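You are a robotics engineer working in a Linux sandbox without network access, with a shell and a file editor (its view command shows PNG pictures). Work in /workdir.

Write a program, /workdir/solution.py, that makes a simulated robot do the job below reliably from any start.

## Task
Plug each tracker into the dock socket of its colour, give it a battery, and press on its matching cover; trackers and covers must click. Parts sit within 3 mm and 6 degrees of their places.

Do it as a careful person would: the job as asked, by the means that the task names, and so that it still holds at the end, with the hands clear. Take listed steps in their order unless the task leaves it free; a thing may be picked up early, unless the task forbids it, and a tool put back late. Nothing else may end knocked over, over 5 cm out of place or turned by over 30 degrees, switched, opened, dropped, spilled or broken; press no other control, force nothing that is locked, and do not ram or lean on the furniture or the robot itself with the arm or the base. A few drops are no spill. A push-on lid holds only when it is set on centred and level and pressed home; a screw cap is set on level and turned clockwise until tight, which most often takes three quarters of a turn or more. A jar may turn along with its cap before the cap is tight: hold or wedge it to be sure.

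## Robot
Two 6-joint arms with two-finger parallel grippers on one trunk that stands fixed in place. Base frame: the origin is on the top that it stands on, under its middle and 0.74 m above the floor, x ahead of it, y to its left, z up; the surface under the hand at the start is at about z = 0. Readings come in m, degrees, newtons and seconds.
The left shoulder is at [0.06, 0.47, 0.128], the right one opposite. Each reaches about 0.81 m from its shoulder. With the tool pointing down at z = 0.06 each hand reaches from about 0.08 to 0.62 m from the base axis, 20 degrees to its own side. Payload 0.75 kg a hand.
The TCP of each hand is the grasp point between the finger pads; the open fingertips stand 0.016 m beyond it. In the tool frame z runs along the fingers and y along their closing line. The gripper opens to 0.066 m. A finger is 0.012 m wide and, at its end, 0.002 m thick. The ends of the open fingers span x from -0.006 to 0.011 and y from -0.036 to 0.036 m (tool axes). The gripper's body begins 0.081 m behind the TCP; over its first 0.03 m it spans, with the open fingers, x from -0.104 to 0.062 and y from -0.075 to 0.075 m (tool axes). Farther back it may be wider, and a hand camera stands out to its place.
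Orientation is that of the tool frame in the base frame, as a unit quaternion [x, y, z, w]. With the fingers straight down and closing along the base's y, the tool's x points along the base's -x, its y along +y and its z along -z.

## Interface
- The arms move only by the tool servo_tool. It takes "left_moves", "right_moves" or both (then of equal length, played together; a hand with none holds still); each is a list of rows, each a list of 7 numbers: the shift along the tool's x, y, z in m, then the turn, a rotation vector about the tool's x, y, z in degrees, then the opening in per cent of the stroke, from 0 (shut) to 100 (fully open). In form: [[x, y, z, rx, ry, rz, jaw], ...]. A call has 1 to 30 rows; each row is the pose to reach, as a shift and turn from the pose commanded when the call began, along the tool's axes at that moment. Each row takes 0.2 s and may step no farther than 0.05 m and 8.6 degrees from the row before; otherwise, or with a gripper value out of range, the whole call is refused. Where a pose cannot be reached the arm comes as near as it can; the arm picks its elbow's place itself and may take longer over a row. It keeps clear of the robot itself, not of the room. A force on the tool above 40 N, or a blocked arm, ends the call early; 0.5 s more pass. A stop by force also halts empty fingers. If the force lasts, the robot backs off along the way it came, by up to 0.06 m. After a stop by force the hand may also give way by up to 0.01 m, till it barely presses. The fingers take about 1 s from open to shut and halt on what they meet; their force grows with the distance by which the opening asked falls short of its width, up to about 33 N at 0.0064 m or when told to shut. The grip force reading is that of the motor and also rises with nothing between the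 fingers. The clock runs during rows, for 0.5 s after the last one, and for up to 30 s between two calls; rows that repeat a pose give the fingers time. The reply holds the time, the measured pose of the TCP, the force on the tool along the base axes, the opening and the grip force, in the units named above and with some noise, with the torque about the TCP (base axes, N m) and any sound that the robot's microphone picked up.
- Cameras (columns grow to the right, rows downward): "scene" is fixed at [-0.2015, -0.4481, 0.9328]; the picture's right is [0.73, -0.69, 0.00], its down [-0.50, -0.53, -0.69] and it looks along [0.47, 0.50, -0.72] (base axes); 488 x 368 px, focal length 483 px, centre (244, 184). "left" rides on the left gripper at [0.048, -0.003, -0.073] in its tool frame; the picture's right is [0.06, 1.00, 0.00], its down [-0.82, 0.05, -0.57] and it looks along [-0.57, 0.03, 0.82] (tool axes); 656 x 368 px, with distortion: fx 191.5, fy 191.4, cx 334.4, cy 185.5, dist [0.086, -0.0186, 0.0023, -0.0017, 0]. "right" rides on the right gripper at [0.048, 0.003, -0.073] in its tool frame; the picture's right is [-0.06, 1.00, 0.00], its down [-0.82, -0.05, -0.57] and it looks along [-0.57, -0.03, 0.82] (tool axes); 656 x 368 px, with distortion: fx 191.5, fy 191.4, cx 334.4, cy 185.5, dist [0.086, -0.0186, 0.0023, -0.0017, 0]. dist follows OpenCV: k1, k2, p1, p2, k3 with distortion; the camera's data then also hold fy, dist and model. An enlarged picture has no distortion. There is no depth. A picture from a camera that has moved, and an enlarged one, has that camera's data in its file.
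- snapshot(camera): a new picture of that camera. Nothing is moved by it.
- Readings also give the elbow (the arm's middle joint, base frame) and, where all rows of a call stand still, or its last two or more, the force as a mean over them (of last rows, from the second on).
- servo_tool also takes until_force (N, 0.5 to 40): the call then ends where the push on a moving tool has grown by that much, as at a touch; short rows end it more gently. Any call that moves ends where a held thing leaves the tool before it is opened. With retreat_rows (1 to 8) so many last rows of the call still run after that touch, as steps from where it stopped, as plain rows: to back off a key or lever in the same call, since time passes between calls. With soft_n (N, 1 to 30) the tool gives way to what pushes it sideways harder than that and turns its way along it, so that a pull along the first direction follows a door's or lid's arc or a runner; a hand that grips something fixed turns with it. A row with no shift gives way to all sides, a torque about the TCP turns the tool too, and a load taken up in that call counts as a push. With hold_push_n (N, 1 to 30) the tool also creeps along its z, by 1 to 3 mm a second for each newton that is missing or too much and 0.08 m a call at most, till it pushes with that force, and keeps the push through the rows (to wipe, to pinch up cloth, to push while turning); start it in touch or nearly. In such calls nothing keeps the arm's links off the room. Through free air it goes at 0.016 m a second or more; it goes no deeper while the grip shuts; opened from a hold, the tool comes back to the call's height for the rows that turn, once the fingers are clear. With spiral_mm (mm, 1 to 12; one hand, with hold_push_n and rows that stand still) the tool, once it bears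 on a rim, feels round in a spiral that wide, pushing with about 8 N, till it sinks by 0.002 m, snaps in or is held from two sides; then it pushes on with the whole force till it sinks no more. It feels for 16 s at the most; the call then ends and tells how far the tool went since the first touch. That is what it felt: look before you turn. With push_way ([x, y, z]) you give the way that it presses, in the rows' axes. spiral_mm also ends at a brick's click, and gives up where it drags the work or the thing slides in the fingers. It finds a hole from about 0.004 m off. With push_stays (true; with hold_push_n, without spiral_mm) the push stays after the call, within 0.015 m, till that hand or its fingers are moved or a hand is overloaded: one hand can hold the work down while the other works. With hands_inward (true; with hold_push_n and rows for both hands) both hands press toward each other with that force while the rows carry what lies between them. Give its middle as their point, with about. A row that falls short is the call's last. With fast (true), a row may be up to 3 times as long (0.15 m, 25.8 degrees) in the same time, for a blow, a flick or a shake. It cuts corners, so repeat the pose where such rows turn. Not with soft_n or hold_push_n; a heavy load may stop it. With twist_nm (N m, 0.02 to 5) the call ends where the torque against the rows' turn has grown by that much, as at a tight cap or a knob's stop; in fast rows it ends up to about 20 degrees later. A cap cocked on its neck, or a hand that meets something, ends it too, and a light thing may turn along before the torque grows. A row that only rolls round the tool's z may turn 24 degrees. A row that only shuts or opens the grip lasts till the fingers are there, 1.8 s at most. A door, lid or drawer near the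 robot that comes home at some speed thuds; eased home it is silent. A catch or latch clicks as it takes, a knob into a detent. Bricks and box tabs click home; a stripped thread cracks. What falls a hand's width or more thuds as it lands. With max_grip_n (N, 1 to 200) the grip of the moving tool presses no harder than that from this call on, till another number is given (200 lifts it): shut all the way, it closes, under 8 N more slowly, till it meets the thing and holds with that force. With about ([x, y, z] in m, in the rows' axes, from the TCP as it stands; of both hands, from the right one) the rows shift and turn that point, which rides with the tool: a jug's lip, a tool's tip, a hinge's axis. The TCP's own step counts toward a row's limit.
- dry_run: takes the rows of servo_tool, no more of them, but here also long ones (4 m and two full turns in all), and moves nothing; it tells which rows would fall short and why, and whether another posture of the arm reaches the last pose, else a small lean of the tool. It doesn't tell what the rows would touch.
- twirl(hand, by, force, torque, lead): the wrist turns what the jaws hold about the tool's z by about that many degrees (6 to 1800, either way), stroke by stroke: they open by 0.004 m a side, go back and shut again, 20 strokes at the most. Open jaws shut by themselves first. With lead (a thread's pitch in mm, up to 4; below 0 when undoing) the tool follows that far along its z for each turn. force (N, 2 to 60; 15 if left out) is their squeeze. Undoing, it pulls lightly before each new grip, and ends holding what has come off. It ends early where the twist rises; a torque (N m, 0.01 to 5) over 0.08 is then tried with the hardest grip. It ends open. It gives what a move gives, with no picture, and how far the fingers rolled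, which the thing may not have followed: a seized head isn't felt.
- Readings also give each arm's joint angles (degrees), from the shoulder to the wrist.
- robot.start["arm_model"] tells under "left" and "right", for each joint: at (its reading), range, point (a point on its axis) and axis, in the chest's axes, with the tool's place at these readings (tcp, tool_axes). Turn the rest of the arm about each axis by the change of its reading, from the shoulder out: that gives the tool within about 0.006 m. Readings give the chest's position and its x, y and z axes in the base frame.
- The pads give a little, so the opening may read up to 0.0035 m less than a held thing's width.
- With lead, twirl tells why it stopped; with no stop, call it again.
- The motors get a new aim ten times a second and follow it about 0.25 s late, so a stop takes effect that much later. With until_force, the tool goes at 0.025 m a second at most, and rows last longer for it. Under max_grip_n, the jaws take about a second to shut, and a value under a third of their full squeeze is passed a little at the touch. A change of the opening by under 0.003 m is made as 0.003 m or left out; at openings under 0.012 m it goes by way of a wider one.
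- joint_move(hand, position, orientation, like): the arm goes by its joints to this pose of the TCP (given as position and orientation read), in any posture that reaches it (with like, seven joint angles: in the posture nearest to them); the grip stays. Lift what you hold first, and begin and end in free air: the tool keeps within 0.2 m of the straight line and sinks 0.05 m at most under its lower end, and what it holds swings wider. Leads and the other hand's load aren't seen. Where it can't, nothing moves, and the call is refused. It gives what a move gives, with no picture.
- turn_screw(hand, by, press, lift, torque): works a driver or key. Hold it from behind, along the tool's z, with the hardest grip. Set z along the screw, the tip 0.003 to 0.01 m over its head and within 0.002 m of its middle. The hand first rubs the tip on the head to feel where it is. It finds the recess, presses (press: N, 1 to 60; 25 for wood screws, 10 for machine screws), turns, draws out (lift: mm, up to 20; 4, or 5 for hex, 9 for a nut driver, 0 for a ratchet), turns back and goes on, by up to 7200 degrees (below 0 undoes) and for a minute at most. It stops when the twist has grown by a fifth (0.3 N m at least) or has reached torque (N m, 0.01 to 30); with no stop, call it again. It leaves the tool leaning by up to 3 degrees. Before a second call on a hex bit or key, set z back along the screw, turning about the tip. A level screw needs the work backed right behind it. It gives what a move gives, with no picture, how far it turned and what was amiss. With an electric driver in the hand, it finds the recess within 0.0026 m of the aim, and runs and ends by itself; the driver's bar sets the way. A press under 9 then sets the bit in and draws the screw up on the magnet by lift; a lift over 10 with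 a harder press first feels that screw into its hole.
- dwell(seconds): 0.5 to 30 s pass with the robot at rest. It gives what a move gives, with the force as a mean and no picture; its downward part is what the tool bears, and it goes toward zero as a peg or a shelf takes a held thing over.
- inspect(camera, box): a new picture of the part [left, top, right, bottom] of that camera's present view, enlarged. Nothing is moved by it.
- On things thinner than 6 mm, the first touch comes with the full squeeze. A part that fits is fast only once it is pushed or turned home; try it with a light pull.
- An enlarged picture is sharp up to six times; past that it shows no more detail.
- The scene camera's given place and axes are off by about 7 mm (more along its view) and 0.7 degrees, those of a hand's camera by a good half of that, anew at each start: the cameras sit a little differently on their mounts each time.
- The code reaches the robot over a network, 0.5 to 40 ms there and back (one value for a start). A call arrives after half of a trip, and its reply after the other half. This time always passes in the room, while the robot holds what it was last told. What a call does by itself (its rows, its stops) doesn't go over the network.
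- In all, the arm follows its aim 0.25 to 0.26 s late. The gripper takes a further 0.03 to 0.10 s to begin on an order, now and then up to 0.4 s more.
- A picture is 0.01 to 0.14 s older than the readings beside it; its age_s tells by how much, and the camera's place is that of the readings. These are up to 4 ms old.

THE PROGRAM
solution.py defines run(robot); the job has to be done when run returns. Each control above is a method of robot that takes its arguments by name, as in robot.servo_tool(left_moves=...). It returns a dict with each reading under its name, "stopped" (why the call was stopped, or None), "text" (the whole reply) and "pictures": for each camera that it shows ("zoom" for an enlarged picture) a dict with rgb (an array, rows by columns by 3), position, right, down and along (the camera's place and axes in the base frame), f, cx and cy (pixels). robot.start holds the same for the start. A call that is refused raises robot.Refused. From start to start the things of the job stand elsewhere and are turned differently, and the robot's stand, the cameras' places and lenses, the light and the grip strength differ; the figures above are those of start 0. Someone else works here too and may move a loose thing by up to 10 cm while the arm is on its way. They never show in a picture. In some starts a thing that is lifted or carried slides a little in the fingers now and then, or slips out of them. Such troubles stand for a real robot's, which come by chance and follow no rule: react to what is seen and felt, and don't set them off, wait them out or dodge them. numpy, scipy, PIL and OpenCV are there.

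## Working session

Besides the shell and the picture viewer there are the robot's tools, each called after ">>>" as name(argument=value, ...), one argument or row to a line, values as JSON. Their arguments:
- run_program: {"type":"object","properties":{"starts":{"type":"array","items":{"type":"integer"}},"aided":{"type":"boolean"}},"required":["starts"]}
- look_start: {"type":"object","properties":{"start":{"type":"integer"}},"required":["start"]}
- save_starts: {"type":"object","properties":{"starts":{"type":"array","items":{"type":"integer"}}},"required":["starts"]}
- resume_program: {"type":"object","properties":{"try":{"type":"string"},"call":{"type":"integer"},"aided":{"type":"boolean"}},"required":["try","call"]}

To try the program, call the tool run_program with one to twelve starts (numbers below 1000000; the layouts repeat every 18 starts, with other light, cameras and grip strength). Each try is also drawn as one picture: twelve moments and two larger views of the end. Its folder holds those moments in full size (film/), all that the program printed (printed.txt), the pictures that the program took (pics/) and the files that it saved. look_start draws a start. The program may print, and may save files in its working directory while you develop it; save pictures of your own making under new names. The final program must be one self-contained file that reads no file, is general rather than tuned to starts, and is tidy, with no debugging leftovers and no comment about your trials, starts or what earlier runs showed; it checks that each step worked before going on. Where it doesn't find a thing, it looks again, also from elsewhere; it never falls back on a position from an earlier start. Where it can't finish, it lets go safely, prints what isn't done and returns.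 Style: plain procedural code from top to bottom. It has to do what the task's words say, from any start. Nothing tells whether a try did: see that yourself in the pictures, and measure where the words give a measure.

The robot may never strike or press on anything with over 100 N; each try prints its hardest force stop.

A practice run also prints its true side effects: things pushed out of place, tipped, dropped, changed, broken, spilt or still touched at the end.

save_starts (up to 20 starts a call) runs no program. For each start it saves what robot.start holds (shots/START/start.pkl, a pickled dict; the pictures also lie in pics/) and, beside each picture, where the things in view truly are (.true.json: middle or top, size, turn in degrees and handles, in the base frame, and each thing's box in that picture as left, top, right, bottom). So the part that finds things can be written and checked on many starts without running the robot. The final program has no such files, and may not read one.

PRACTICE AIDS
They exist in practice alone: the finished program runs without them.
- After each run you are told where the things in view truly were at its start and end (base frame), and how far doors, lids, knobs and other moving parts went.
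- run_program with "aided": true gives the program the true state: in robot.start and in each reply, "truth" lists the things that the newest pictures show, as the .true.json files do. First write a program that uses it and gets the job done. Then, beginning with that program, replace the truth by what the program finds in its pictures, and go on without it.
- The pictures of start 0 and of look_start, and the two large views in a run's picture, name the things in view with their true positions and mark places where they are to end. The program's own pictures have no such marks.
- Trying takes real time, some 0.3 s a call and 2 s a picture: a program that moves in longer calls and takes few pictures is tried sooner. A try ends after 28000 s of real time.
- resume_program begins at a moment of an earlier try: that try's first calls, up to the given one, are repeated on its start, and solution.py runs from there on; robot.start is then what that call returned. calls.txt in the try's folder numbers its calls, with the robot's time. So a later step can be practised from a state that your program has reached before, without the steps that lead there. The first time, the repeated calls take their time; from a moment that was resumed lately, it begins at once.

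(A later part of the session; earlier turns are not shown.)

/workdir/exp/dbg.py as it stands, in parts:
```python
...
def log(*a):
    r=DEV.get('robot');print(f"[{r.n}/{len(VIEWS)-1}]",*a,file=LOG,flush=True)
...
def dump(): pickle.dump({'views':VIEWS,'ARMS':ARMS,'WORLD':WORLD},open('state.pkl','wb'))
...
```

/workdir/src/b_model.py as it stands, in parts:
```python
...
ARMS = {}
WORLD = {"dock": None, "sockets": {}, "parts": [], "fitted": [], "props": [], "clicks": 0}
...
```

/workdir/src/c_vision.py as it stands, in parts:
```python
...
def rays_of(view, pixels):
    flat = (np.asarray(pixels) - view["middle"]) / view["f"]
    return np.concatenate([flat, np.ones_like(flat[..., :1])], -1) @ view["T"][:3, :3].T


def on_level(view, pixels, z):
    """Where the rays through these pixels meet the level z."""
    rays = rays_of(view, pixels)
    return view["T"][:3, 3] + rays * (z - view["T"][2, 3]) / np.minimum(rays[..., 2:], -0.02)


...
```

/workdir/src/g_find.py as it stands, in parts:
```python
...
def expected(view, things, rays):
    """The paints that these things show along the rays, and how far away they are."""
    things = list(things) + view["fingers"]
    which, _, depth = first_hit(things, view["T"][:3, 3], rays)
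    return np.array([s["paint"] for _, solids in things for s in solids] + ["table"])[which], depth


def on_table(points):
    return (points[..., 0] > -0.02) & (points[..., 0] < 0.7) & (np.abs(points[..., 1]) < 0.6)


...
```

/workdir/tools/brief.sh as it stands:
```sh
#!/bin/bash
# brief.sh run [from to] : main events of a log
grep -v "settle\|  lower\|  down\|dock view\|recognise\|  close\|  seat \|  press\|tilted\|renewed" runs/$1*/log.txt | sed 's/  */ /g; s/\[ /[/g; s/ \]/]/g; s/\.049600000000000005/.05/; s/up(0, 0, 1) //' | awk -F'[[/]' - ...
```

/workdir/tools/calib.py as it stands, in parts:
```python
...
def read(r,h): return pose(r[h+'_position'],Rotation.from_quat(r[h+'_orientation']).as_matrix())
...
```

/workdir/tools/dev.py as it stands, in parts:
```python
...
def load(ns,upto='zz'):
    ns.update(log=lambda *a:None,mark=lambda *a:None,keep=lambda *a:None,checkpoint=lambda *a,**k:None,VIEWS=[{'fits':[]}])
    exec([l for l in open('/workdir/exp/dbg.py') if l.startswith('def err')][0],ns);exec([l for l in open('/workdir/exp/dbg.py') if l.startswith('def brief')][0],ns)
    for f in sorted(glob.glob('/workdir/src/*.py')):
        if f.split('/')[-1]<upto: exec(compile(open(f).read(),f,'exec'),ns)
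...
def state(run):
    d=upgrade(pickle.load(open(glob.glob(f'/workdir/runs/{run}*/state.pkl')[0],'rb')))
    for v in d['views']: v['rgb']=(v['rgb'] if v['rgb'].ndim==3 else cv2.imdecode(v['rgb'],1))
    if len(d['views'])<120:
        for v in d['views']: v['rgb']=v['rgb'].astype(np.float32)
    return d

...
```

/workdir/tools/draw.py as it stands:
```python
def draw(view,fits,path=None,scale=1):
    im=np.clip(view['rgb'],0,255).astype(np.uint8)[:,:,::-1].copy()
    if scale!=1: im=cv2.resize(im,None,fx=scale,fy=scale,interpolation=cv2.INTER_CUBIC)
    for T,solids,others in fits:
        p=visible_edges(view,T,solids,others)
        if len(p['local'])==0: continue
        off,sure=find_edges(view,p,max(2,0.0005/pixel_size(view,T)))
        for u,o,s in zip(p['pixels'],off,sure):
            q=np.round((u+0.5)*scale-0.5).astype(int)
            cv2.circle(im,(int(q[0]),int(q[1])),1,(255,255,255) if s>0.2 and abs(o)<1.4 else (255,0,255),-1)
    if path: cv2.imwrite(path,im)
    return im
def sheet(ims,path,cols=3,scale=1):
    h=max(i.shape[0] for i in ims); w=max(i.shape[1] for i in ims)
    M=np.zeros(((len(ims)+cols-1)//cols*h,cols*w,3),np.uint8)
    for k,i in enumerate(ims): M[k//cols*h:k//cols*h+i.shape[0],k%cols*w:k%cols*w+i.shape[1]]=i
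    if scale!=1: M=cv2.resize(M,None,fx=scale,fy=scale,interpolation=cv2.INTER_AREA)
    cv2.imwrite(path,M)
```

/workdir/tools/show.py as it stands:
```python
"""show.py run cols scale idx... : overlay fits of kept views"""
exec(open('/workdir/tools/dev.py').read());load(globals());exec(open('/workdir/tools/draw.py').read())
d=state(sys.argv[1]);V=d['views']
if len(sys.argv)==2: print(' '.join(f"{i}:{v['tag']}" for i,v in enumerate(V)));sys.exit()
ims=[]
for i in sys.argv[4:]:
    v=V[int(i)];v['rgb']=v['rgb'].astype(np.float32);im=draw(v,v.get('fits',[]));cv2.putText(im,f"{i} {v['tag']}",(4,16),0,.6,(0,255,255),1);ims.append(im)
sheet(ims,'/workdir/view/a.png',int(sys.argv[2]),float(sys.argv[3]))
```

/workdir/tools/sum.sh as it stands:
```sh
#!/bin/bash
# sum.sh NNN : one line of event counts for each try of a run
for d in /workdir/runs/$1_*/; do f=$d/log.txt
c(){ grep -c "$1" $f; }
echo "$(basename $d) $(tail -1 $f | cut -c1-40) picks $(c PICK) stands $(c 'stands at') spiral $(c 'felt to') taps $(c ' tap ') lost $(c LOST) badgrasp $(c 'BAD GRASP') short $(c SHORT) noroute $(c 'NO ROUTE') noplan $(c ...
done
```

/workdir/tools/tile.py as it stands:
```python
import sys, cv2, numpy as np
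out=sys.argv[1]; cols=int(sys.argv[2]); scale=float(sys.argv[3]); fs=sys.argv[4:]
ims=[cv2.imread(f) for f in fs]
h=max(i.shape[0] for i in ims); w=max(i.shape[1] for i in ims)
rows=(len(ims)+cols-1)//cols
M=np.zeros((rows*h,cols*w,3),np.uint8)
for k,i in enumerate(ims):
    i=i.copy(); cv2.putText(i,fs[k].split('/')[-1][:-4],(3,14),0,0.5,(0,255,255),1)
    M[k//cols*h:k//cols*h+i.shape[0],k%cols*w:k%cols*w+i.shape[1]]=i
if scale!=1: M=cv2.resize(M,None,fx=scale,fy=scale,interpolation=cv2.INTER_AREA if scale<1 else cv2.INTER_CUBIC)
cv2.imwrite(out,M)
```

>>> run_program(
  starts=[8,12,14,15,16,17],
)

```text
start 8: the program ran to its end; ended at 1098 s after 1109 calls; force stops 1, the hardest at 40 N; side effects: none; picture: runs/025_start8/film.png
truly, at the start (base frame, m): backup battery middle [0.412, -0.217, 0.016], turned -118.0 degrees; backup battery middle [0.139, -0.199, 0.016], turned -102.0 degrees; backup battery middle [0.297, -0.375, 0.016], turned 13.0 degrees; blue tracker middle [0.222, 0.479, 0.014], turned -142.0 degrees; blue tracker cover middle [0.381, 0.16, 0.013], turned -78.0 degrees; orange tracker middle [0.206, -0.008, 0.014], turned 89.0 degrees; orange tracker cover middle [0.437, 0.503, 0.013], turned -145.0 degrees; green tracker middle [0.438, 0.009, 0.014], turned -125.0 degrees; green tracker cover middle [0.206, 0.393, 0.013], turned 126.0 degrees; tracker holder middle [0.285, 0.285, 0.011], turned -90.0 degrees; battery holder middle [0.285, -0.25, 0.01], turned -90.0 degrees; leaflet middle [0.577, 0.134, 0.133], turned -90.0 degrees
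truly, at the end (base frame, m): backup battery middle [0.285, 0.05, 0.062], turned 90.0 degrees; blue tracker middle [0.285, 0.135, 0.043], turned -90.0 degrees; blue tracker cover middle [0.285, 0.135, 0.071], turned 90.0 degrees; orange tracker middle [0.285, 0.05, 0.043], turned -90.0 degrees; orange tracker cover middle [0.285, 0.05, 0.071], turned 90.0 degrees; green tracker middle [0.285, -0.035, 0.043], turned -90.0 degrees; green tracker cover middle [0.285, -0.035, 0.071], turned 90.0 degrees; tracker holder middle [0.285, 0.285, 0.011], turned -90.0 degrees; battery holder middle [0.285, -0.25, 0.01], turned -90.0 degrees
truly, parts that move: desk phone message key slides from 0 (shut) to 2 (open) mm: -0 at the start, -0 to -0 on the way, -0 at the end; desk phone hold key slides from 0 (shut) to 2 (open) mm: -0 at the start, -0 to -0 on the way, -0 at the end
All three trackers are plugged in, with battery and cover.

start 12: the program ran to its end; ended at 1002 s after 1016 calls; force stops 0; side effects: none; picture: runs/025_start12/film.png
truly, at the start (base frame, m): backup battery middle [0.185, -0.23, 0.016], turned 38.0 degrees; backup battery middle [0.23, -0.156, 0.016], turned -48.0 degrees; backup battery middle [0.355, -0.233, 0.016], turned -147.0 degrees; blue tracker middle [0.177, 0.284, 0.014], turned -32.0 degrees; blue tracker cover middle [0.472, 0.357, 0.013], turned 69.0 degrees; orange tracker middle [0.427, 0.064, 0.014], turned 67.0 degrees; orange tracker cover middle [0.044, 0.241, 0.013], turned 163.0 degrees; green tracker middle [0.173, 0.024, 0.014], turned -99.0 degrees; green tracker cover middle [0.257, 0.336, 0.013], turned -103.0 degrees; tracker holder middle [0.335, 0.235, 0.011], turned -90.0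 degrees; leaflet middle [0.581, -0.008, 0.133], turned -89.0 degrees; battery holder middle [0.335, -0.3, 0.01], turned -90.0 degrees
truly, at the end (base frame, m): blue tracker middle [0.335, 0.085, 0.043], turned -90.0 degrees; blue tracker cover middle [0.335, 0.085, 0.071], turned -90.0 degrees; orange tracker middle [0.335, 0.0, 0.043], turned -90.0 degrees; orange tracker cover middle [0.335, 0.0, 0.071], turned -90.0 degrees; green tracker middle [0.335, -0.085, 0.043], turned -90.0 degrees; green tracker cover middle [0.335, -0.085, 0.071], turned 91.0 degrees; battery holder middle [0.335, -0.3, 0.01], turned -90.0 degrees; tracker holder middle [0.335, 0.235, 0.011], turned -90.0 degrees
All three trackers are plugged in, with battery and cover.

start 14: the program ran to its end; ended at 1386 s after 1306 calls; force stops 1, the hardest at 40 N; side effects: none; picture: runs/025_start14/film.png
truly, at the start (base frame, m): backup battery middle [0.421, -0.066, 0.016], turned -37.0 degrees; backup battery middle [0.441, -0.162, 0.016], turned 97.0 degrees; backup battery middle [0.406, -0.279, 0.016], turned 144.0 degrees; blue tracker middle [0.185, -0.009, 0.014], turned 119.0 degrees; blue tracker cover middle [0.385, 0.016, 0.013], turned 27.0 degrees; orange tracker middle [0.434, 0.252, 0.014], turned -148.0 degrees; orange tracker cover middle [0.15, 0.173, 0.013], turned 68.0 degrees; green tracker middle [0.427, 0.107, 0.014], turned -76.0 degrees; green tracker cover middle [0.239, 0.358, 0.013], turned -36.0 degrees; tracker holder middle [0.303, 0.15, 0.011], turned -95.0 degrees; leaflet middle [0.574, -0.05, 0.133], turned -90.0 degrees; battery holder middle [0.285, -0.35, 0.01], turned -90.0 degrees
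truly, at the end (base frame, m): backup battery middle [0.285, 0.035, 0.062], turned 90.0 degrees; backup battery middle [0.285, -0.135, 0.062], turned 89.0 degrees; blue tracker middle [0.285, 0.035, 0.043], turned -90.0 degrees; blue tracker cover middle [0.285, 0.035, 0.071], turned -90.0 degrees; orange tracker middle [0.285, -0.05, 0.043], turned -90.0 degrees; orange tracker cover middle [0.285, -0.05, 0.071], turned -90.0 degrees; green tracker middle [0.285, -0.135, 0.043], turned -90.0 degrees; green tracker cover middle [0.285, -0.135, 0.071], turned 90.0 degrees; battery holder middle [0.285, -0.35, 0.01], turned -90.0 degrees; tracker holder middle [0.302, 0.15, 0.011], turned -95.0 degrees
truly, parts that move: monitor arm turns from -25 (shut) to 20 (open) degrees: -0 at the start, -0 to -0 on the way, -0 at the end
All three trackers are plugged in, with battery and cover.

start 15: the program ran to its end; ended at 1024 s after 1040 calls; force stops 0; side effects: none; picture: runs/025_start15/film.png
truly, at the start (base frame, m): backup battery middle [0.468, -0.245, 0.016], turned -149.0 degrees; backup battery middle [0.428, -0.038, 0.016], turned -112.0 degrees; backup battery middle [0.281, -0.389, 0.016], turned -162.0 degrees; blue tracker middle [0.294, 0.369, 0.014], turned 158.0 degrees; blue tracker cover middle [0.511, 0.345, 0.013], turned 25.0 degrees; orange tracker middle [0.421, 0.04, 0.014], turned 165.0 degrees; orange tracker cover middle [0.375, 0.399, 0.013], turned 113.0 degrees; green tracker middle [0.192, 0.39, 0.014], turned -121.0 degrees; green tracker cover middle [0.148, 0.26, 0.013], turned 74.0 degrees; tracker holder middle [0.335, 0.235, 0.011], turned -90.0 degrees; battery holder middle [0.335, -0.3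, 0.01], turned -90.0 degrees; leaflet middle [0.611, -0.083, 0.133], turned -90.0 degrees
truly, at the end (base frame, m): backup battery middle [0.335, 0.085, 0.062], turned -90.0 degrees; blue tracker middle [0.335, 0.085, 0.043], turned -90.0 degrees; blue tracker cover middle [0.335, 0.085, 0.071], turned -90.0 degrees; orange tracker middle [0.335, 0.0, 0.043], turned -90.0 degrees; orange tracker cover middle [0.335, 0.0, 0.071], turned -90.0 degrees; green tracker middle [0.335, -0.085, 0.043], turned -90.0 degrees; green tracker cover middle [0.335, -0.085, 0.071], turned -90.0 degrees; battery holder middle [0.335, -0.3, 0.01], turned -90.0 degrees; tracker holder middle [0.335, 0.235, 0.011], turned -90.0 degrees
All three trackers are plugged in, with battery and cover.

start 16: the program ran to its end; ended at 1626 s after 1399 calls; force stops 1, the hardest at 45 N; side effects: none; picture: runs/025_start16/film.png
truly, at the start (base frame, m): backup battery middle [0.146, -0.111, 0.016], turned -144.0 degrees; backup battery middle [0.335, -0.214, 0.016], turned 139.0 degrees; backup battery middle [0.421, -0.434, 0.016], turned 145.0 degrees; blue tracker middle [0.215, 0.349, 0.014], turned -6.0 degrees; blue tracker cover middle [0.47, 0.382, 0.013], turned -20.0 degrees; orange tracker middle [0.375, -0.087, 0.014], turned -155.0 degrees; orange tracker cover middle [0.305, 0.438, 0.013], turned 61.0 degrees; green tracker middle [0.357, 0.136, 0.014], turned 172.0 degrees; green tracker cover middle [0.188, 0.072, 0.013], turned 66.0 degrees; tracker holder middle [0.321, 0.203, 0.011], turned -91.0 degrees; leaflet middle [0.574, -0.05, 0.133], turned -90.0 degrees; battery holder middle [0.285, -0.35, 0.01], turned -90.0 degrees
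truly, at the end (base frame, m): backup battery middle [0.335, -0.214, 0.016], turned 139.0 degrees; blue tracker middle [0.285, 0.035, 0.043], turned -90.0 degrees; blue tracker cover middle [0.285, 0.035, 0.071], turned 90.0 degrees; orange tracker middle [0.285, -0.05, 0.043], turned -90.0 degrees; orange tracker cover middle [0.285, -0.05, 0.071], turned -90.0 degrees; green tracker middle [0.116, 0.215, 0.014], turned 30.0 degrees; green tracker cover middle [0.188, 0.072, 0.013], turned 66.0 degrees; battery holder middle [0.285, -0.35, 0.01], turned -90.0 degrees; tracker holder middle [0.321, 0.203, 0.011], turned -91.0 degrees
truly, parts that move: ticket machine cover turns from 0 (shut) to 105 (open) degrees: -0 at the start, -0 to -0 on the way, -0 at the end
Not done: green tracker, green battery, green cover

start 17: the program ran to its end; ended at 966 s after 987 calls; force stops 0; side effects: none; picture: runs/025_start17/film.png
truly, at the start (base frame, m): backup battery middle [0.348, -0.247, 0.016], turned 81.0 degrees; backup battery middle [0.186, -0.277, 0.016], turned 137.0 degrees; backup battery middle [0.212, -0.23, 0.016], turned -171.0 degrees; blue tracker middle [0.115, 0.113, 0.014], turned 123.0 degrees; blue tracker cover middle [0.436, 0.335, 0.013], turned 35.0 degrees; orange tracker middle [0.162, 0.26, 0.014], turned -105.0 degrees; orange tracker cover middle [0.363, 0.086, 0.013], turned -81.0 degrees; green tracker middle [0.173, -0.089, 0.014], turned -121.0 degrees; green tracker cover middle [0.082, 0.3, 0.013], turned 123.0 degrees; tracker holder middle [0.23, 0.176, 0.011], turned -92.0 degrees; leaflet middle [0.526, 0.018, 0.133], turned -81.0 degrees; battery holder middle [0.285, -0.35, 0.01],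 turned -90.0 degrees
truly, at the end (base frame, m): backup battery middle [0.285, -0.135, 0.062], turned -90.0 degrees; backup battery middle [0.285, -0.05, 0.062], turned -90.0 degrees; blue tracker middle [0.285, 0.035, 0.043], turned -90.0 degrees; blue tracker cover middle [0.285, 0.035, 0.071], turned -90.0 degrees; orange tracker middle [0.285, -0.05, 0.043], turned -90.0 degrees; orange tracker cover middle [0.363, 0.086, 0.013], turned -81.0 degrees; green tracker middle [0.285, -0.135, 0.043], turned -90.0 degrees; green tracker cover middle [0.285, -0.135, 0.071], turned -90.0 degrees; battery holder middle [0.285, -0.35, 0.01], turned -90.0 degrees; tracker holder middle [0.23, 0.176, 0.011], turned -92.0 degrees
Not done: orange cover
```

```bash
cd /workdir; tools/sum.sh 025; echo; tools/brief.sh 025_start17 0 9999 130 | grep -B8 -A4 "NO PLAN" | head -50; echo; tools/brief.sh 025_start16 0 9999 130 | grep -v "  grip\|miss" | awk '/PICK tracker green/{p=1} /PICK battery/{p=0} p' | head -70
```

```text
025_start12 [1016/167] real 1294 cpu 142 picks 16 stands 7 spiral 4 taps 10 lost 0 badgrasp 0 short 0 noroute 0 noplan 0 fstop 0 seated 9 | All three trackers are plugged in, with battery an
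025_start14 [1306/241] real 1795 cpu 296 picks 30 stands 8 spiral 4 taps 3 lost 0 badgrasp 0 short 0 noroute 0 noplan 0 fstop 1 seated 10 | All three trackers are plugged in, with battery an
025_start15 [1040/165] real 1238 cpu 111 picks 15 stands 6 spiral 5 taps 3 lost 0 badgrasp 0 short 0 noroute 0 noplan 0 fstop 0 seated 9 | All three trackers are plugged in, with battery an
025_start16 [1399/320] real 1876 cpu 260 picks 38 stands 5 spiral 3 taps 2 lost 0 badgrasp 0 short 0 noroute 0 noplan 0 fstop 1 seated 9 | Not done: green tracker, green battery, green cove
025_start17 [987/225] real 1274 cpu 181 picks 41 stands 5 spiral 4 taps 4 lost 0 badgrasp 0 short 0 noroute 0 noplan 0 fstop 0 seated 8 | Not done: orange cover
025_start8 [1109/177] real 1422 cpu 148 picks 16 stands 8 spiral 5 taps 3 lost 0 badgrasp 0 short 0 noroute 0 noplan 0 fstop 1 seated 9 | All three trackers are plugged in, with battery an


[364/76] PICK tracker green left [0.36 0.12] (0, 1, 0) w 0.05 lean 10.0 cost 7.5 3
[387/80] grip tra gr [359. 125. 58.] up(0, 1, 0) a0.83 r0.98 v0.90 m2335 ok [-0.2 -0.4 0.4 -0. 0.1 -0.3] 0.0491
[387/80] deliver None [0.12 0.23 0.01] 7.1
[392/81] grip tra gr [116. 227. 68.] up(0, 1, 0) a0.89 r0.97 v0.90 m2402 ok [-0. 0.1 0. -0.1 0. -0.2] 0.0491
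[396/83] grip tra gr [115. 227. 33.] up(0, 1, 0) a0.89 r0.97 v0.90 m2393 ok [-0. -0. 0. -0. -0. -0.] 0.0491
[409/83] PICK tracker green right [0.12 0.22] (0, 1, 0) w 0.05 lean 45.0 cost 4.5 2
[432/88] PICK tracker green right [0.11 0.22] (0, 1, 0) w 0.05 lean 45.0 cost 4.5 2
[453/93] PICK tracker green right [0.11 0.22] (0, 1, 0) w 0.05 lean 45.0 cost 4.5 2
[475/99] PICK tracker green right [0.11 0.22] (0, 1, 0) w 0.05 lean 45.0 cost 4.5 2
[497/105] PICK tracker green right [0.11 0.22] (0, 1, 0) w 0.05 lean 45.0 cost 4.5 2
[518/110] PICK tracker green right [0.11 0.22] (0, 1, 0) w 0.05 lean 45.0 cost 4.5 2
[539/115] PICK tracker green right [0.11 0.22] (0, 1, 0) w 0.05 lean 45.0 cost 4.5 2
[561/121] PICK tracker green right [0.11 0.22] (0, 1, 0) w 0.05 lean 45.0 cost 4.5 2
[582/126] PICK tracker green right [0.11 0.22] (0, 1, 0) w 0.05 lean 45.0 cost 4.5 2
[603/131] PICK tracker green right [0.11 0.22] (0, 1, 0) w 0.05 lean 45.0 cost 4.5 2
[624/136] PICK tracker green right [0.11 0.22] (0, 1, 0) w 0.05 lean 45.0 cost 4.5 2
[646/142] PICK tracker green right [0.12 0.22] (0, 1, 0) w 0.05 lean 45.0 cost 4.5 2
[667/147] PICK tracker green right [0.11 0.22] (0, 1, 0) w 0.05 lean 45.0 cost 4.5 2
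[1063/204] PICK tracker green right [0.12 0.22] (0, 1, 0) w 0.05 lean 45.0 cost 4.6 2
[1087/212] PICK tracker green right [0.11 0.22] (0, 1, 0) w 0.05 lean 45.0 cost 4.6 2
[1111/220] PICK tracker green right [0.11 0.22] (0, 1, 0) w 0.05 lean 45.0 cost 4.6 2
[1137/230] PICK tracker green right [0.11 0.22] (0, 1, 0) w 0.05 lean 45.0 cost 4.6 2
[1161/238] PICK tracker green right [0.11 0.22] (0, 1, 0) w 0.05 lean 45.0 cost 4.6 2
[1186/247] PICK tracker green right [0.11 0.22] (0, 1, 0) w 0.05 lean 45.0 cost 4.6 2
[1211/256] PICK tracker green right [0.11 0.22] (0, 1, 0) w 0.05 lean 45.0 cost 4.6 2
[1235/264] PICK tracker green right [0.11 0.22] (0, 1, 0) w 0.05 lean 45.0 cost 4.6 2
[1260/273] PICK tracker green right [0.11 0.22] (0, 1, 0) w 0.05 lean 45.0 cost 4.6 2
[1286/283] PICK tracker green right [0.11 0.22] (0, 1, 0) w 0.05 lean 45.0 cost 4.6 2
[1311/292] PICK tracker green right [0.11 0.22] (0, 1, 0) w 0.05 lean 45.0 cost 4.6 2
[1335/300] PICK tracker green right [0.11 0.22] (0, 1, 0) w 0.05 lean 45.0 cost 4.6 2
[1360/309] PICK tracker green right [0.11 0.22] (0, 1, 0) w 0.05 lean 45.0 cost 4.6 2
[1385/318] PICK tracker green right [0.11 0.22] (0, 1, 0) w 0.05 lean 45.0 cost 4.6 2
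[1399/320] real 1876 cpu 260
```

```bash
cd /workdir && cat > tools/full.sh <<'EOF'
#!/bin/bash
sed 's/  */ /g; s/\[ /[/g; s/ \]/]/g' /workdir/runs/$1*/log.txt | awk -F'[[/]' -v a=${2:-0} -v b=${3:-99999} '$2>=a && $2<=b' | cut -c1-${4:-170}
EOF
chmod +x tools/full.sh; tools/full.sh 025_start16 409 453; echo; tools/brief.sh 025_start17 0 9999 130 | grep -n "PICK cover orange" | head -3;  tools/full.sh 025_start17 | grep -A14 -m1 "PICK cover orange"; echo;  tools/brief.sh 025_start14 0 9999 130 | grep "PICK\|passed"
```

```text
[409/83] PICK tracker green right [0.12 0.22] (0, 1, 0) w 0.05 lean 45.0 cost 4.5 2
[418/84] recognise tra gr [115. 223. 14.] up(0, 1, 0) a0.80 r0.64 v0.87 m719 POOR [719, 578, 470, 470, 436, 432, 410, 407] [-0.1 -0.9 0.4 0.8 0.6 -0.2]
[432/88] recognise tra gr [114. 222. 13.] up(0, 1, 0) a0.85 r0.97 v1.00 m1698 ok [1698, 1437, 1434, 1331, 1291, 1193, 1136] 
[432/88] PICK tracker green right [0.11 0.22] (0, 1, 0) w 0.05 lean 45.0 cost 4.5 2
[439/89] recognise tra gr [115. 223. 14.] up(0, 1, 0) a0.78 r0.64 v0.87 m711 POOR [711, 710, 572, 515, 515, 467, 436, 388] [0.6 1.2 1.5 1. 0.1 -0.]
[453/93] recognise tra gr [114. 222. 13.] up(0, 1, 0) a0.91 r0.98 v1.00 m1644 ok [1644, 1392, 1349, 1255, 1224, 1163, 1146] 
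[453/93] PICK tracker green right [0.11 0.22] (0, 1, 0) w 0.05 lean 45.0 cost 4.5 2

125:[725/125] PICK cover orange left [0.36 0.08] (0, 0, 1) w 0.05 lean 10.0 cost 0.7 1
126:[733/128] PICK cover orange left [0.36 0.08] (0, 0, 1) w 0.05 lean 10.0 cost 0.7 1
127:[738/131] PICK cover orange left [0.36 0.08] (0, 0, 1) w 0.05 lean 9.0 cost 0.7 1
[725/125] PICK cover orange left [0.36 0.08] (0, 0, 1) w 0.05 lean 10.0 cost 0.7 1
[726/125] renewed [-1.1 -0.2 -5.8 0.2 0.1 0.1] [-0.2 0.7 -12.5 1.4 0.7 -0.]
[731/126] recognise cov or [364. 85. 1.] up(0, 0, 1) a0.91 r0.99 v1.00 m2542 ok [2542, 2541, 2538, 2175, 2172, 2024, 2022, 1427] [-0.1 0.3 0.6 0.2 -0.3 -0.]
[733/128] recognise cov or [364. 84. 1.] up(0, 0, 1) a0.93 r0.99 v1.00 m2172 ok [2172, 2172, 2170, 1849, 1849, 1728, 1728, 1140] [-0.1 -0.1 0. -0.1 -0.3 0.]
[733/128] PICK cover orange left [0.36 0.08] (0, 0, 1) w 0.05 lean 10.0 cost 0.7 1
[736/129] recognise cov or [364. 85. 1.] up(0, 0, 1) a0.89 r0.99 v1.00 m2545 ok [2545, 2542, 2540, 2165, 2165, 2018, 2016, 1404] [0.1 0.1 -0.2 -0. -0.2 -0.]
[738/131] recognise cov or [364. 84. 1.] up(0, 0, 1) a0.93 r1.00 v1.00 m2159 ok [2159, 2158, 2157, 1836, 1836, 1711, 1710, 1144] [-0.1 -0.1 -0. -0.1 -0.2 0.1]
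[738/131] PICK cover orange left [0.36 0.08] (0, 0, 1) w 0.05 lean 9.0 cost 0.7 1
[741/132] recognise cov or [365. 85. 1.] up(0, 0, 1) a0.92 r0.99 v1.00 m2571 ok [2571, 2565, 2565, 2184, 2183, 2025, 2023, 1400] [0.3 0.1 0.1 -0.3 -0.1 0.]
[743/134] recognise cov or [364. 85. 1.] up(0, 0, 1) a0.96 r1.00 v1.00 m2179 ok [2179, 2179, 2177, 1850, 1850, 1718, 1717, 1131] [-0.2 0.1 0.1 0.3 0.6 -0.1]
[743/134] PICK cover orange left [0.36 0.09] (0, 0, 1) w 0.05 lean 10.0 cost 0.7 1
[746/135] recognise cov or [364. 85. 0.] up(0, 0, 1) a0.93 r1.00 v1.00 m2538 ok [2538, 2534, 2534, 2165, 2165, 1994, 1938, 1390] [-0.2 -0.1 -0.3 0.1 -0. -0.]
[748/137] recognise cov or [364. 85. 1.] up(0, 0, 1) a0.93 r0.99 v1.00 m2141 ok [2141, 2136, 2136, 1822, 1822, 1692, 1690, 1151] [0.1 0. 0.1 0. -0.1 -0.]
[748/137] PICK cover orange left [0.36 0.09] (0, 0, 1) w 0.05 lean 10.0 cost 0.7 1
[751/138] recognise cov or [364. 84. 1.] up(0, 0, 1) a0.92 r0.99 v1.00 m2545 ok [2545, 2545, 2539, 2177, 2177, 1993, 1936, 1396] [-0. -0.1 0.1 -0.1 0.3 -0.]

[99/32] PICK tracker blue left [0.17 -0.01] (0, 1, 0) w 0.05 lean 0.0 cost 7.0 3
[140/39] PICK tracker blue left [0.37 0.34] (0, 1, 0) w 0.05 lean 45.0 cost 4.5 2
[153/44] PICK tracker blue left [0.37 0.34] (0, 1, 0) w 0.05 lean 45.0 cost 4.5 2
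[166/49] PICK tracker blue left [0.37 0.34] (0, 1, 0) w 0.05 lean 45.0 cost 4.5 2
[180/55] PICK tracker blue left [0.37 0.34] (0, 1, 0) w 0.05 lean 45.0 cost 4.5 2
[193/60] PICK tracker blue left [0.37 0.34] (0, 1, 0) w 0.05 lean 45.0 cost 4.5 2
[206/65] PICK tracker blue left [0.37 0.34] (0, 1, 0) w 0.05 lean 45.0 cost 4.5 2
[220/71] PICK tracker blue left [0.37 0.34] (0, 1, 0) w 0.05 lean 45.0 cost 4.5 2
[233/76] PICK tracker blue left [0.37 0.34] (0, 1, 0) w 0.05 lean 45.0 cost 4.5 2
[246/81] PICK tracker blue left [0.37 0.34] (0, 1, 0) w 0.05 lean 45.0 cost 4.5 2
[260/87] PICK tracker blue left [0.37 0.34] (0, 1, 0) w 0.05 lean 45.0 cost 4.5 2
[273/92] PICK tracker blue left [0.37 0.34] (0, 1, 0) w 0.05 lean 45.0 cost 4.5 2
[277/94] PICK tracker blue left [0.37 0.34] (0, -1, 0) w 0.05 lean 45.0 cost 4.5 2
[322/101] PICK tracker blue left [0.38 0.34] (0, 0, 1) w 0.05 lean 0.0 cost 0.0 1
[326/103] PICK tracker orange left [0.44 0.24] (0, 1, 0) w 0.05 lean 1.0 cost 7.0 3
[368/110] PICK tracker orange left [0.5 0.25] (0, 1, 0) w 0.05 lean 45.0 cost 4.5 2
[422/119] PICK tracker orange right [0.14 -0.16] (0, 0, 1) w 0.05 lean 0.0 cost 0.0 1
[483/128] PICK tracker green left [0.44 0.1] (0, 1, 0) w 0.05 lean 9.0 cost 8.2 3
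[530/135] PICK tracker green left [0.45 0.25] (0, 1, 0) w 0.05 lean 45.0 cost 4.5 2
[545/140] PICK tracker green left [0.45 0.26] (0, 1, 0) w 0.05 lean 45.0 cost 4.5 2
[588/147] PICK tracker green right [0.14 -0.22] (0, 0, 1) w 0.05 lean 0.0 cost 0.0 1
[647/156] PICK battery yellow right [0.4 -0.29] (0, 0, 1) w 0.03 lean 0.0 cost 0.6 1
[698/165] PICK battery yellow right [0.44 -0.17] (0, 0, 1) w 0.03 lean 0.0 cost 0.6 1
[757/174] PICK cover orange left [0.15 0.17] (0, 0, 1) w 0.05 lean 10.0 cost 0.7 1
[823/182] !! the force on the tool passed its limit at 40 
[886/187] PICK cover orange right [0.28 -0.05] (0, 0, 1) w 0.05 lean 2.0 cost 0.2 1
[945/196] PICK cover green left [0.24 0.36] (0, 0, 1) w 0.05 lean 0.0 cost 2.6 2
[990/203] PICK cover green right [0.14 -0.] (0, 0, 1) w 0.05 lean 0.0 cost 0.0 1
[1061/212] PICK tracker blue left [0.38 0.34] (0, 0, 1) w 0.05 lean 0.0 cost 0.1 1
[1131/221] PICK battery yellow right [0.42 -0.07] (0, 0, 1) w 0.03 lean 1.0 cost 0.6 1
[1206/231] PICK cover blue left [0.38 0.01] (0, 0, 1) w 0.05 lean 0.0 cost 1.2 1
```

```bash
cd /workdir && python3 tools/show.py 025_start16 1 0.65 84 && cp view/a.png /tmp/1.png && python3 tools/show.py 025_start14 1 0.65 40 && cp view/a.png /tmp/2.png && python3 tools/show.py 025_start17 1 0.65 127 && cp view/a.png /tmp/3.png && python3 tools/show.py 025_start14 1 0.65 93 && cp view/a.png /tmp/4.png && python3 tools/tile.py view/a.png 2 1 /tmp/1.png /tmp/2.png /tmp/3.png /tmp/4.png; tools/full.sh 025_start14 140 153;  tools/full.sh 025_start14 273 326 | grep -v "settle\|down\|lower"
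```

```text
[140/39] PICK tracker blue left [0.37 0.34] (0, 1, 0) w 0.05 lean 45.0 cost 4.5 2
[143/40] tilted tra bl [364. 348. 14.] up(0, -1, 0) a0.05 r0.65 v1.00 m2247 POOR | tra bl [367. 348. 24.] up(0, -1, 0) a0.12 r0.51 v1.00 m2887 POOR [3.4 0.1 10.3 -16.5 25
[143/40] recognise tra bl [364. 348. 14.] up(0, -1, 0) a0.05 r0.65 v1.00 m2247 POOR [2247, 2118, 2031, 2031, 1775, 1605, 1324, 1313] [-10.4 12.9 -0.2 -164.5 -72.9 0.]
[153/44] recognise tra bl [374. 335. 14.] up(0, 1, 0) a0.96 r0.96 v1.00 m2384 ok [2384, 1799, 1570, 1532, 1506, 1445, 1373] 
[153/44] PICK tracker blue left [0.37 0.34] (0, 1, 0) w 0.05 lean 45.0 cost 4.5 2
[273/92] recognise tra bl [373. 335. 14.] up(0, 1, 0) a0.97 r0.96 v1.00 m2392 ok [2392, 1835, 1576, 1502, 1489, 1443, 1371] 
[273/92] PICK tracker blue left [0.37 0.34] (0, 1, 0) w 0.05 lean 45.0 cost 4.5 2
[276/93] tilted tra bl [374. 335. 14.] up(0, -1, 0) a0.47 r0.80 v1.00 m2458 ok | tra bl [373. 335. 13.] up(0, -1, 0) a0.40 r0.76 v1.00 m2230 POOR [-0.5 -0.5 -0.9 2.3 -4.8
[276/93] recognise tra bl [374. 335. 14.] up(0, -1, 0) a0.47 r0.80 v1.00 m2458 ok [2458, 2138, 2096, 2069, 1671, 1651, 1465, 1370] [0.4 0. 0.2 156.2 88.9 -0.3]
[277/94] PICK tracker blue left [0.37 0.34] (0, -1, 0) w 0.05 lean 45.0 cost 4.5 2
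[280/95] tilted tra bl [374. 335. 14.] up(0, -1, 0) a0.47 r0.80 v1.00 m2627 ok | tra bl [367. 350. 25.] up(0, -1, 0) a0.12 r0.51 v1.00 m2987 POOR [-6.5 14.4 10.5 -16. 24.
[280/95] recognise tra bl [374. 335. 14.] up(0, -1, 0) a0.47 r0.80 v1.00 m2627 ok [2627, 2411, 2310, 1808, 1501, 1394, 1319, 1317] [-0.2 0.1 -0.1 -0. 0.1 0.]
[288/97] close tra bl [373. 335. 14.] up(0, -1, 0) a0.39 r0.84 v1.00 m2438 POOR [-0.2 0.1 0.2 0.1 -0.3 0.2]
[298/98] grip tra bl [371. 338. 63.] up(0, -1, 0) a0.48 r0.87 v0.90 m1868 ok [0.4 -0.5 -1. 1.4 0.1 0.5] 0.0493
[298/98] deliver None [0.38 0.34 0.01] 3.5
[303/99] grip tra bl [381. 341. 62.] up(0, 0, 1) a0.50 r0.83 v0.90 m1668 ok [-0.1 0.5 0.2 -1.8 0.2 -0.3] 0.0493
[307/101] grip tra bl [379. 339. 28.] up(0, 0, 1) a0.57 r0.86 v0.90 m1764 ok [0.2 0. 0.3 0.1 0.7 -0.] 0.0493
[322/101] PICK tracker blue left [0.38 0.34] (0, 0, 1) w 0.05 lean 0.0 cost 0.0 1
[325/102] recognise tra bl [381. 341. 12.] up(0, 0, 1) a0.88 r0.96 v1.00 m2567 ok [2567, 2072, 2072, 1612, 1286, 648, 644, 545] [-0.1 0.6 0.1 -0.6 0.4 -179.5]
[326/103] PICK tracker orange left [0.44 0.24] (0, 1, 0) w 0.05 lean 1.0 cost 7.0 3
```

View /workdir/view/a.png

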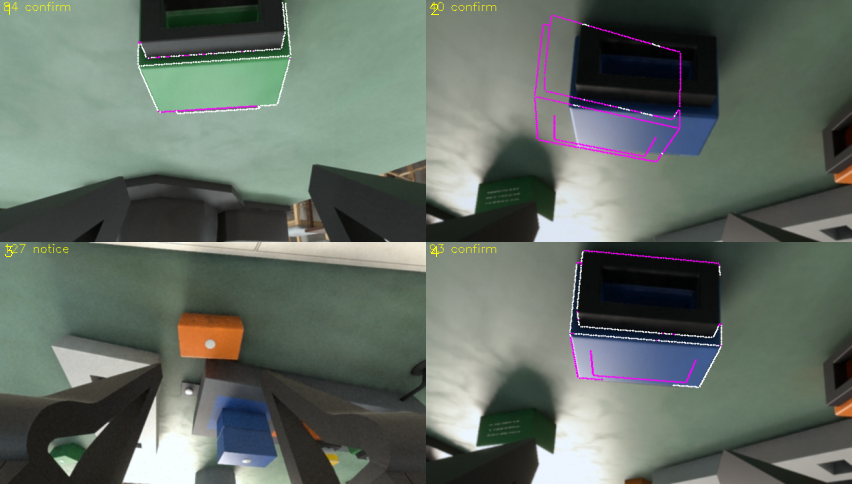

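```bash
cd /workdir && cat > /tmp/h.py <<'EOF'
exec(open('/workdir/tools/dev.py').read());load(globals())
import collections
D=collections.defaultdict(list);rng=np.random.default_rng(0)
for run in [r.split('/')[-1] for r in sorted(glob.glob('/workdir/runs/02[125]_*'))]:
    try: S=state(run)
    except Exception as e: continue
    ARMS.update(S['ARMS']);WORLD.update(S['WORLD'])
    for i,v in enumerate(S['views']):
        if v['tag'] in('pick','measure_grip') and v['fits'] or (run,i) in(('025_start16',84),('025_start14',40)):
            T,sol,others=v['fits'][0]
            if (run,i)==('025_start14',40): T=[p for p in v['parts'] if p['colour']=='blue' and p['kind']=='tracker'][0]['T']
            h,w=v['rgb'].shape[:2];px=np.stack(np.meshgrid(np.arange(2,w,6),np.arange(2,h,6)),-1)
            rays=rays_of(v,px).reshape(-1,3);paints=expected(v,[(T,sol)]+list(others),rays)[0].reshape(px.shape[:2])
            g=on_level(v,px,0);ok=on_table(g)&(g[...,0]>0.17)&(g[...,0]<0.55)&(np.abs(g[...,1])<0.5)
            rgb=v['rgb'][px[...,1],px[...,0]].astype(float)
            for p in('table','blue','green','orange','light','plain','grey'):
                m=cv2.erode(((paints==p)&(ok if p=='table' else True)).astype(np.uint8),np.ones((3,3) if p=='light' else (5,5)))>0
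                x=rgb[m]
                if len(x): D[p].append(x[rng.integers(len(x),size=min(len(x),300))])
pickle.dump({k:np.vstack(x) for k,x in D.items()},open('/tmp/cols.pkl','wb'))
EOF
python3 /tmp/h.py; cat > /tmp/h2.py <<'EOF'
import pickle,numpy as np,cv2
D=pickle.load(open('/tmp/cols.pkl','rb'));ims=[]
for p,x in D.items():
    b=x.max(1);s=(b-x.min(1))/(b+6)
    H=np.histogram2d(s,b,bins=(80,128),range=((0,.8),(0,256)))[0][::-1]
    im=cv2.resize(cv2.applyColorMap((np.log1p(H)/np.log1p(H.max())*255).astype(np.uint8),cv2.COLORMAP_JET),None,fx=3,fy=4,interpolation=0)
    for t in(.1,.2,.3,.4):cv2.line(im,(0,int(320-t*400)),(384,int(320-t*400)),(255,255,255))
    for t in(50,100,150,200):cv2.line(im,(int(t*1.5),0),(int(t*1.5),320),(200,200,200))
    cv2.putText(im,p,(5,18),0,.7,(255,255,255),2);ims.append(im)
ims.append(ims[0]*0)
cv2.imwrite('/workdir/view/a.png',np.vstack([np.hstack(ims[:4]),np.hstack(ims[4:8])]))
EOF
python3 /tmp/h2.py
```

```text
(no output)
```

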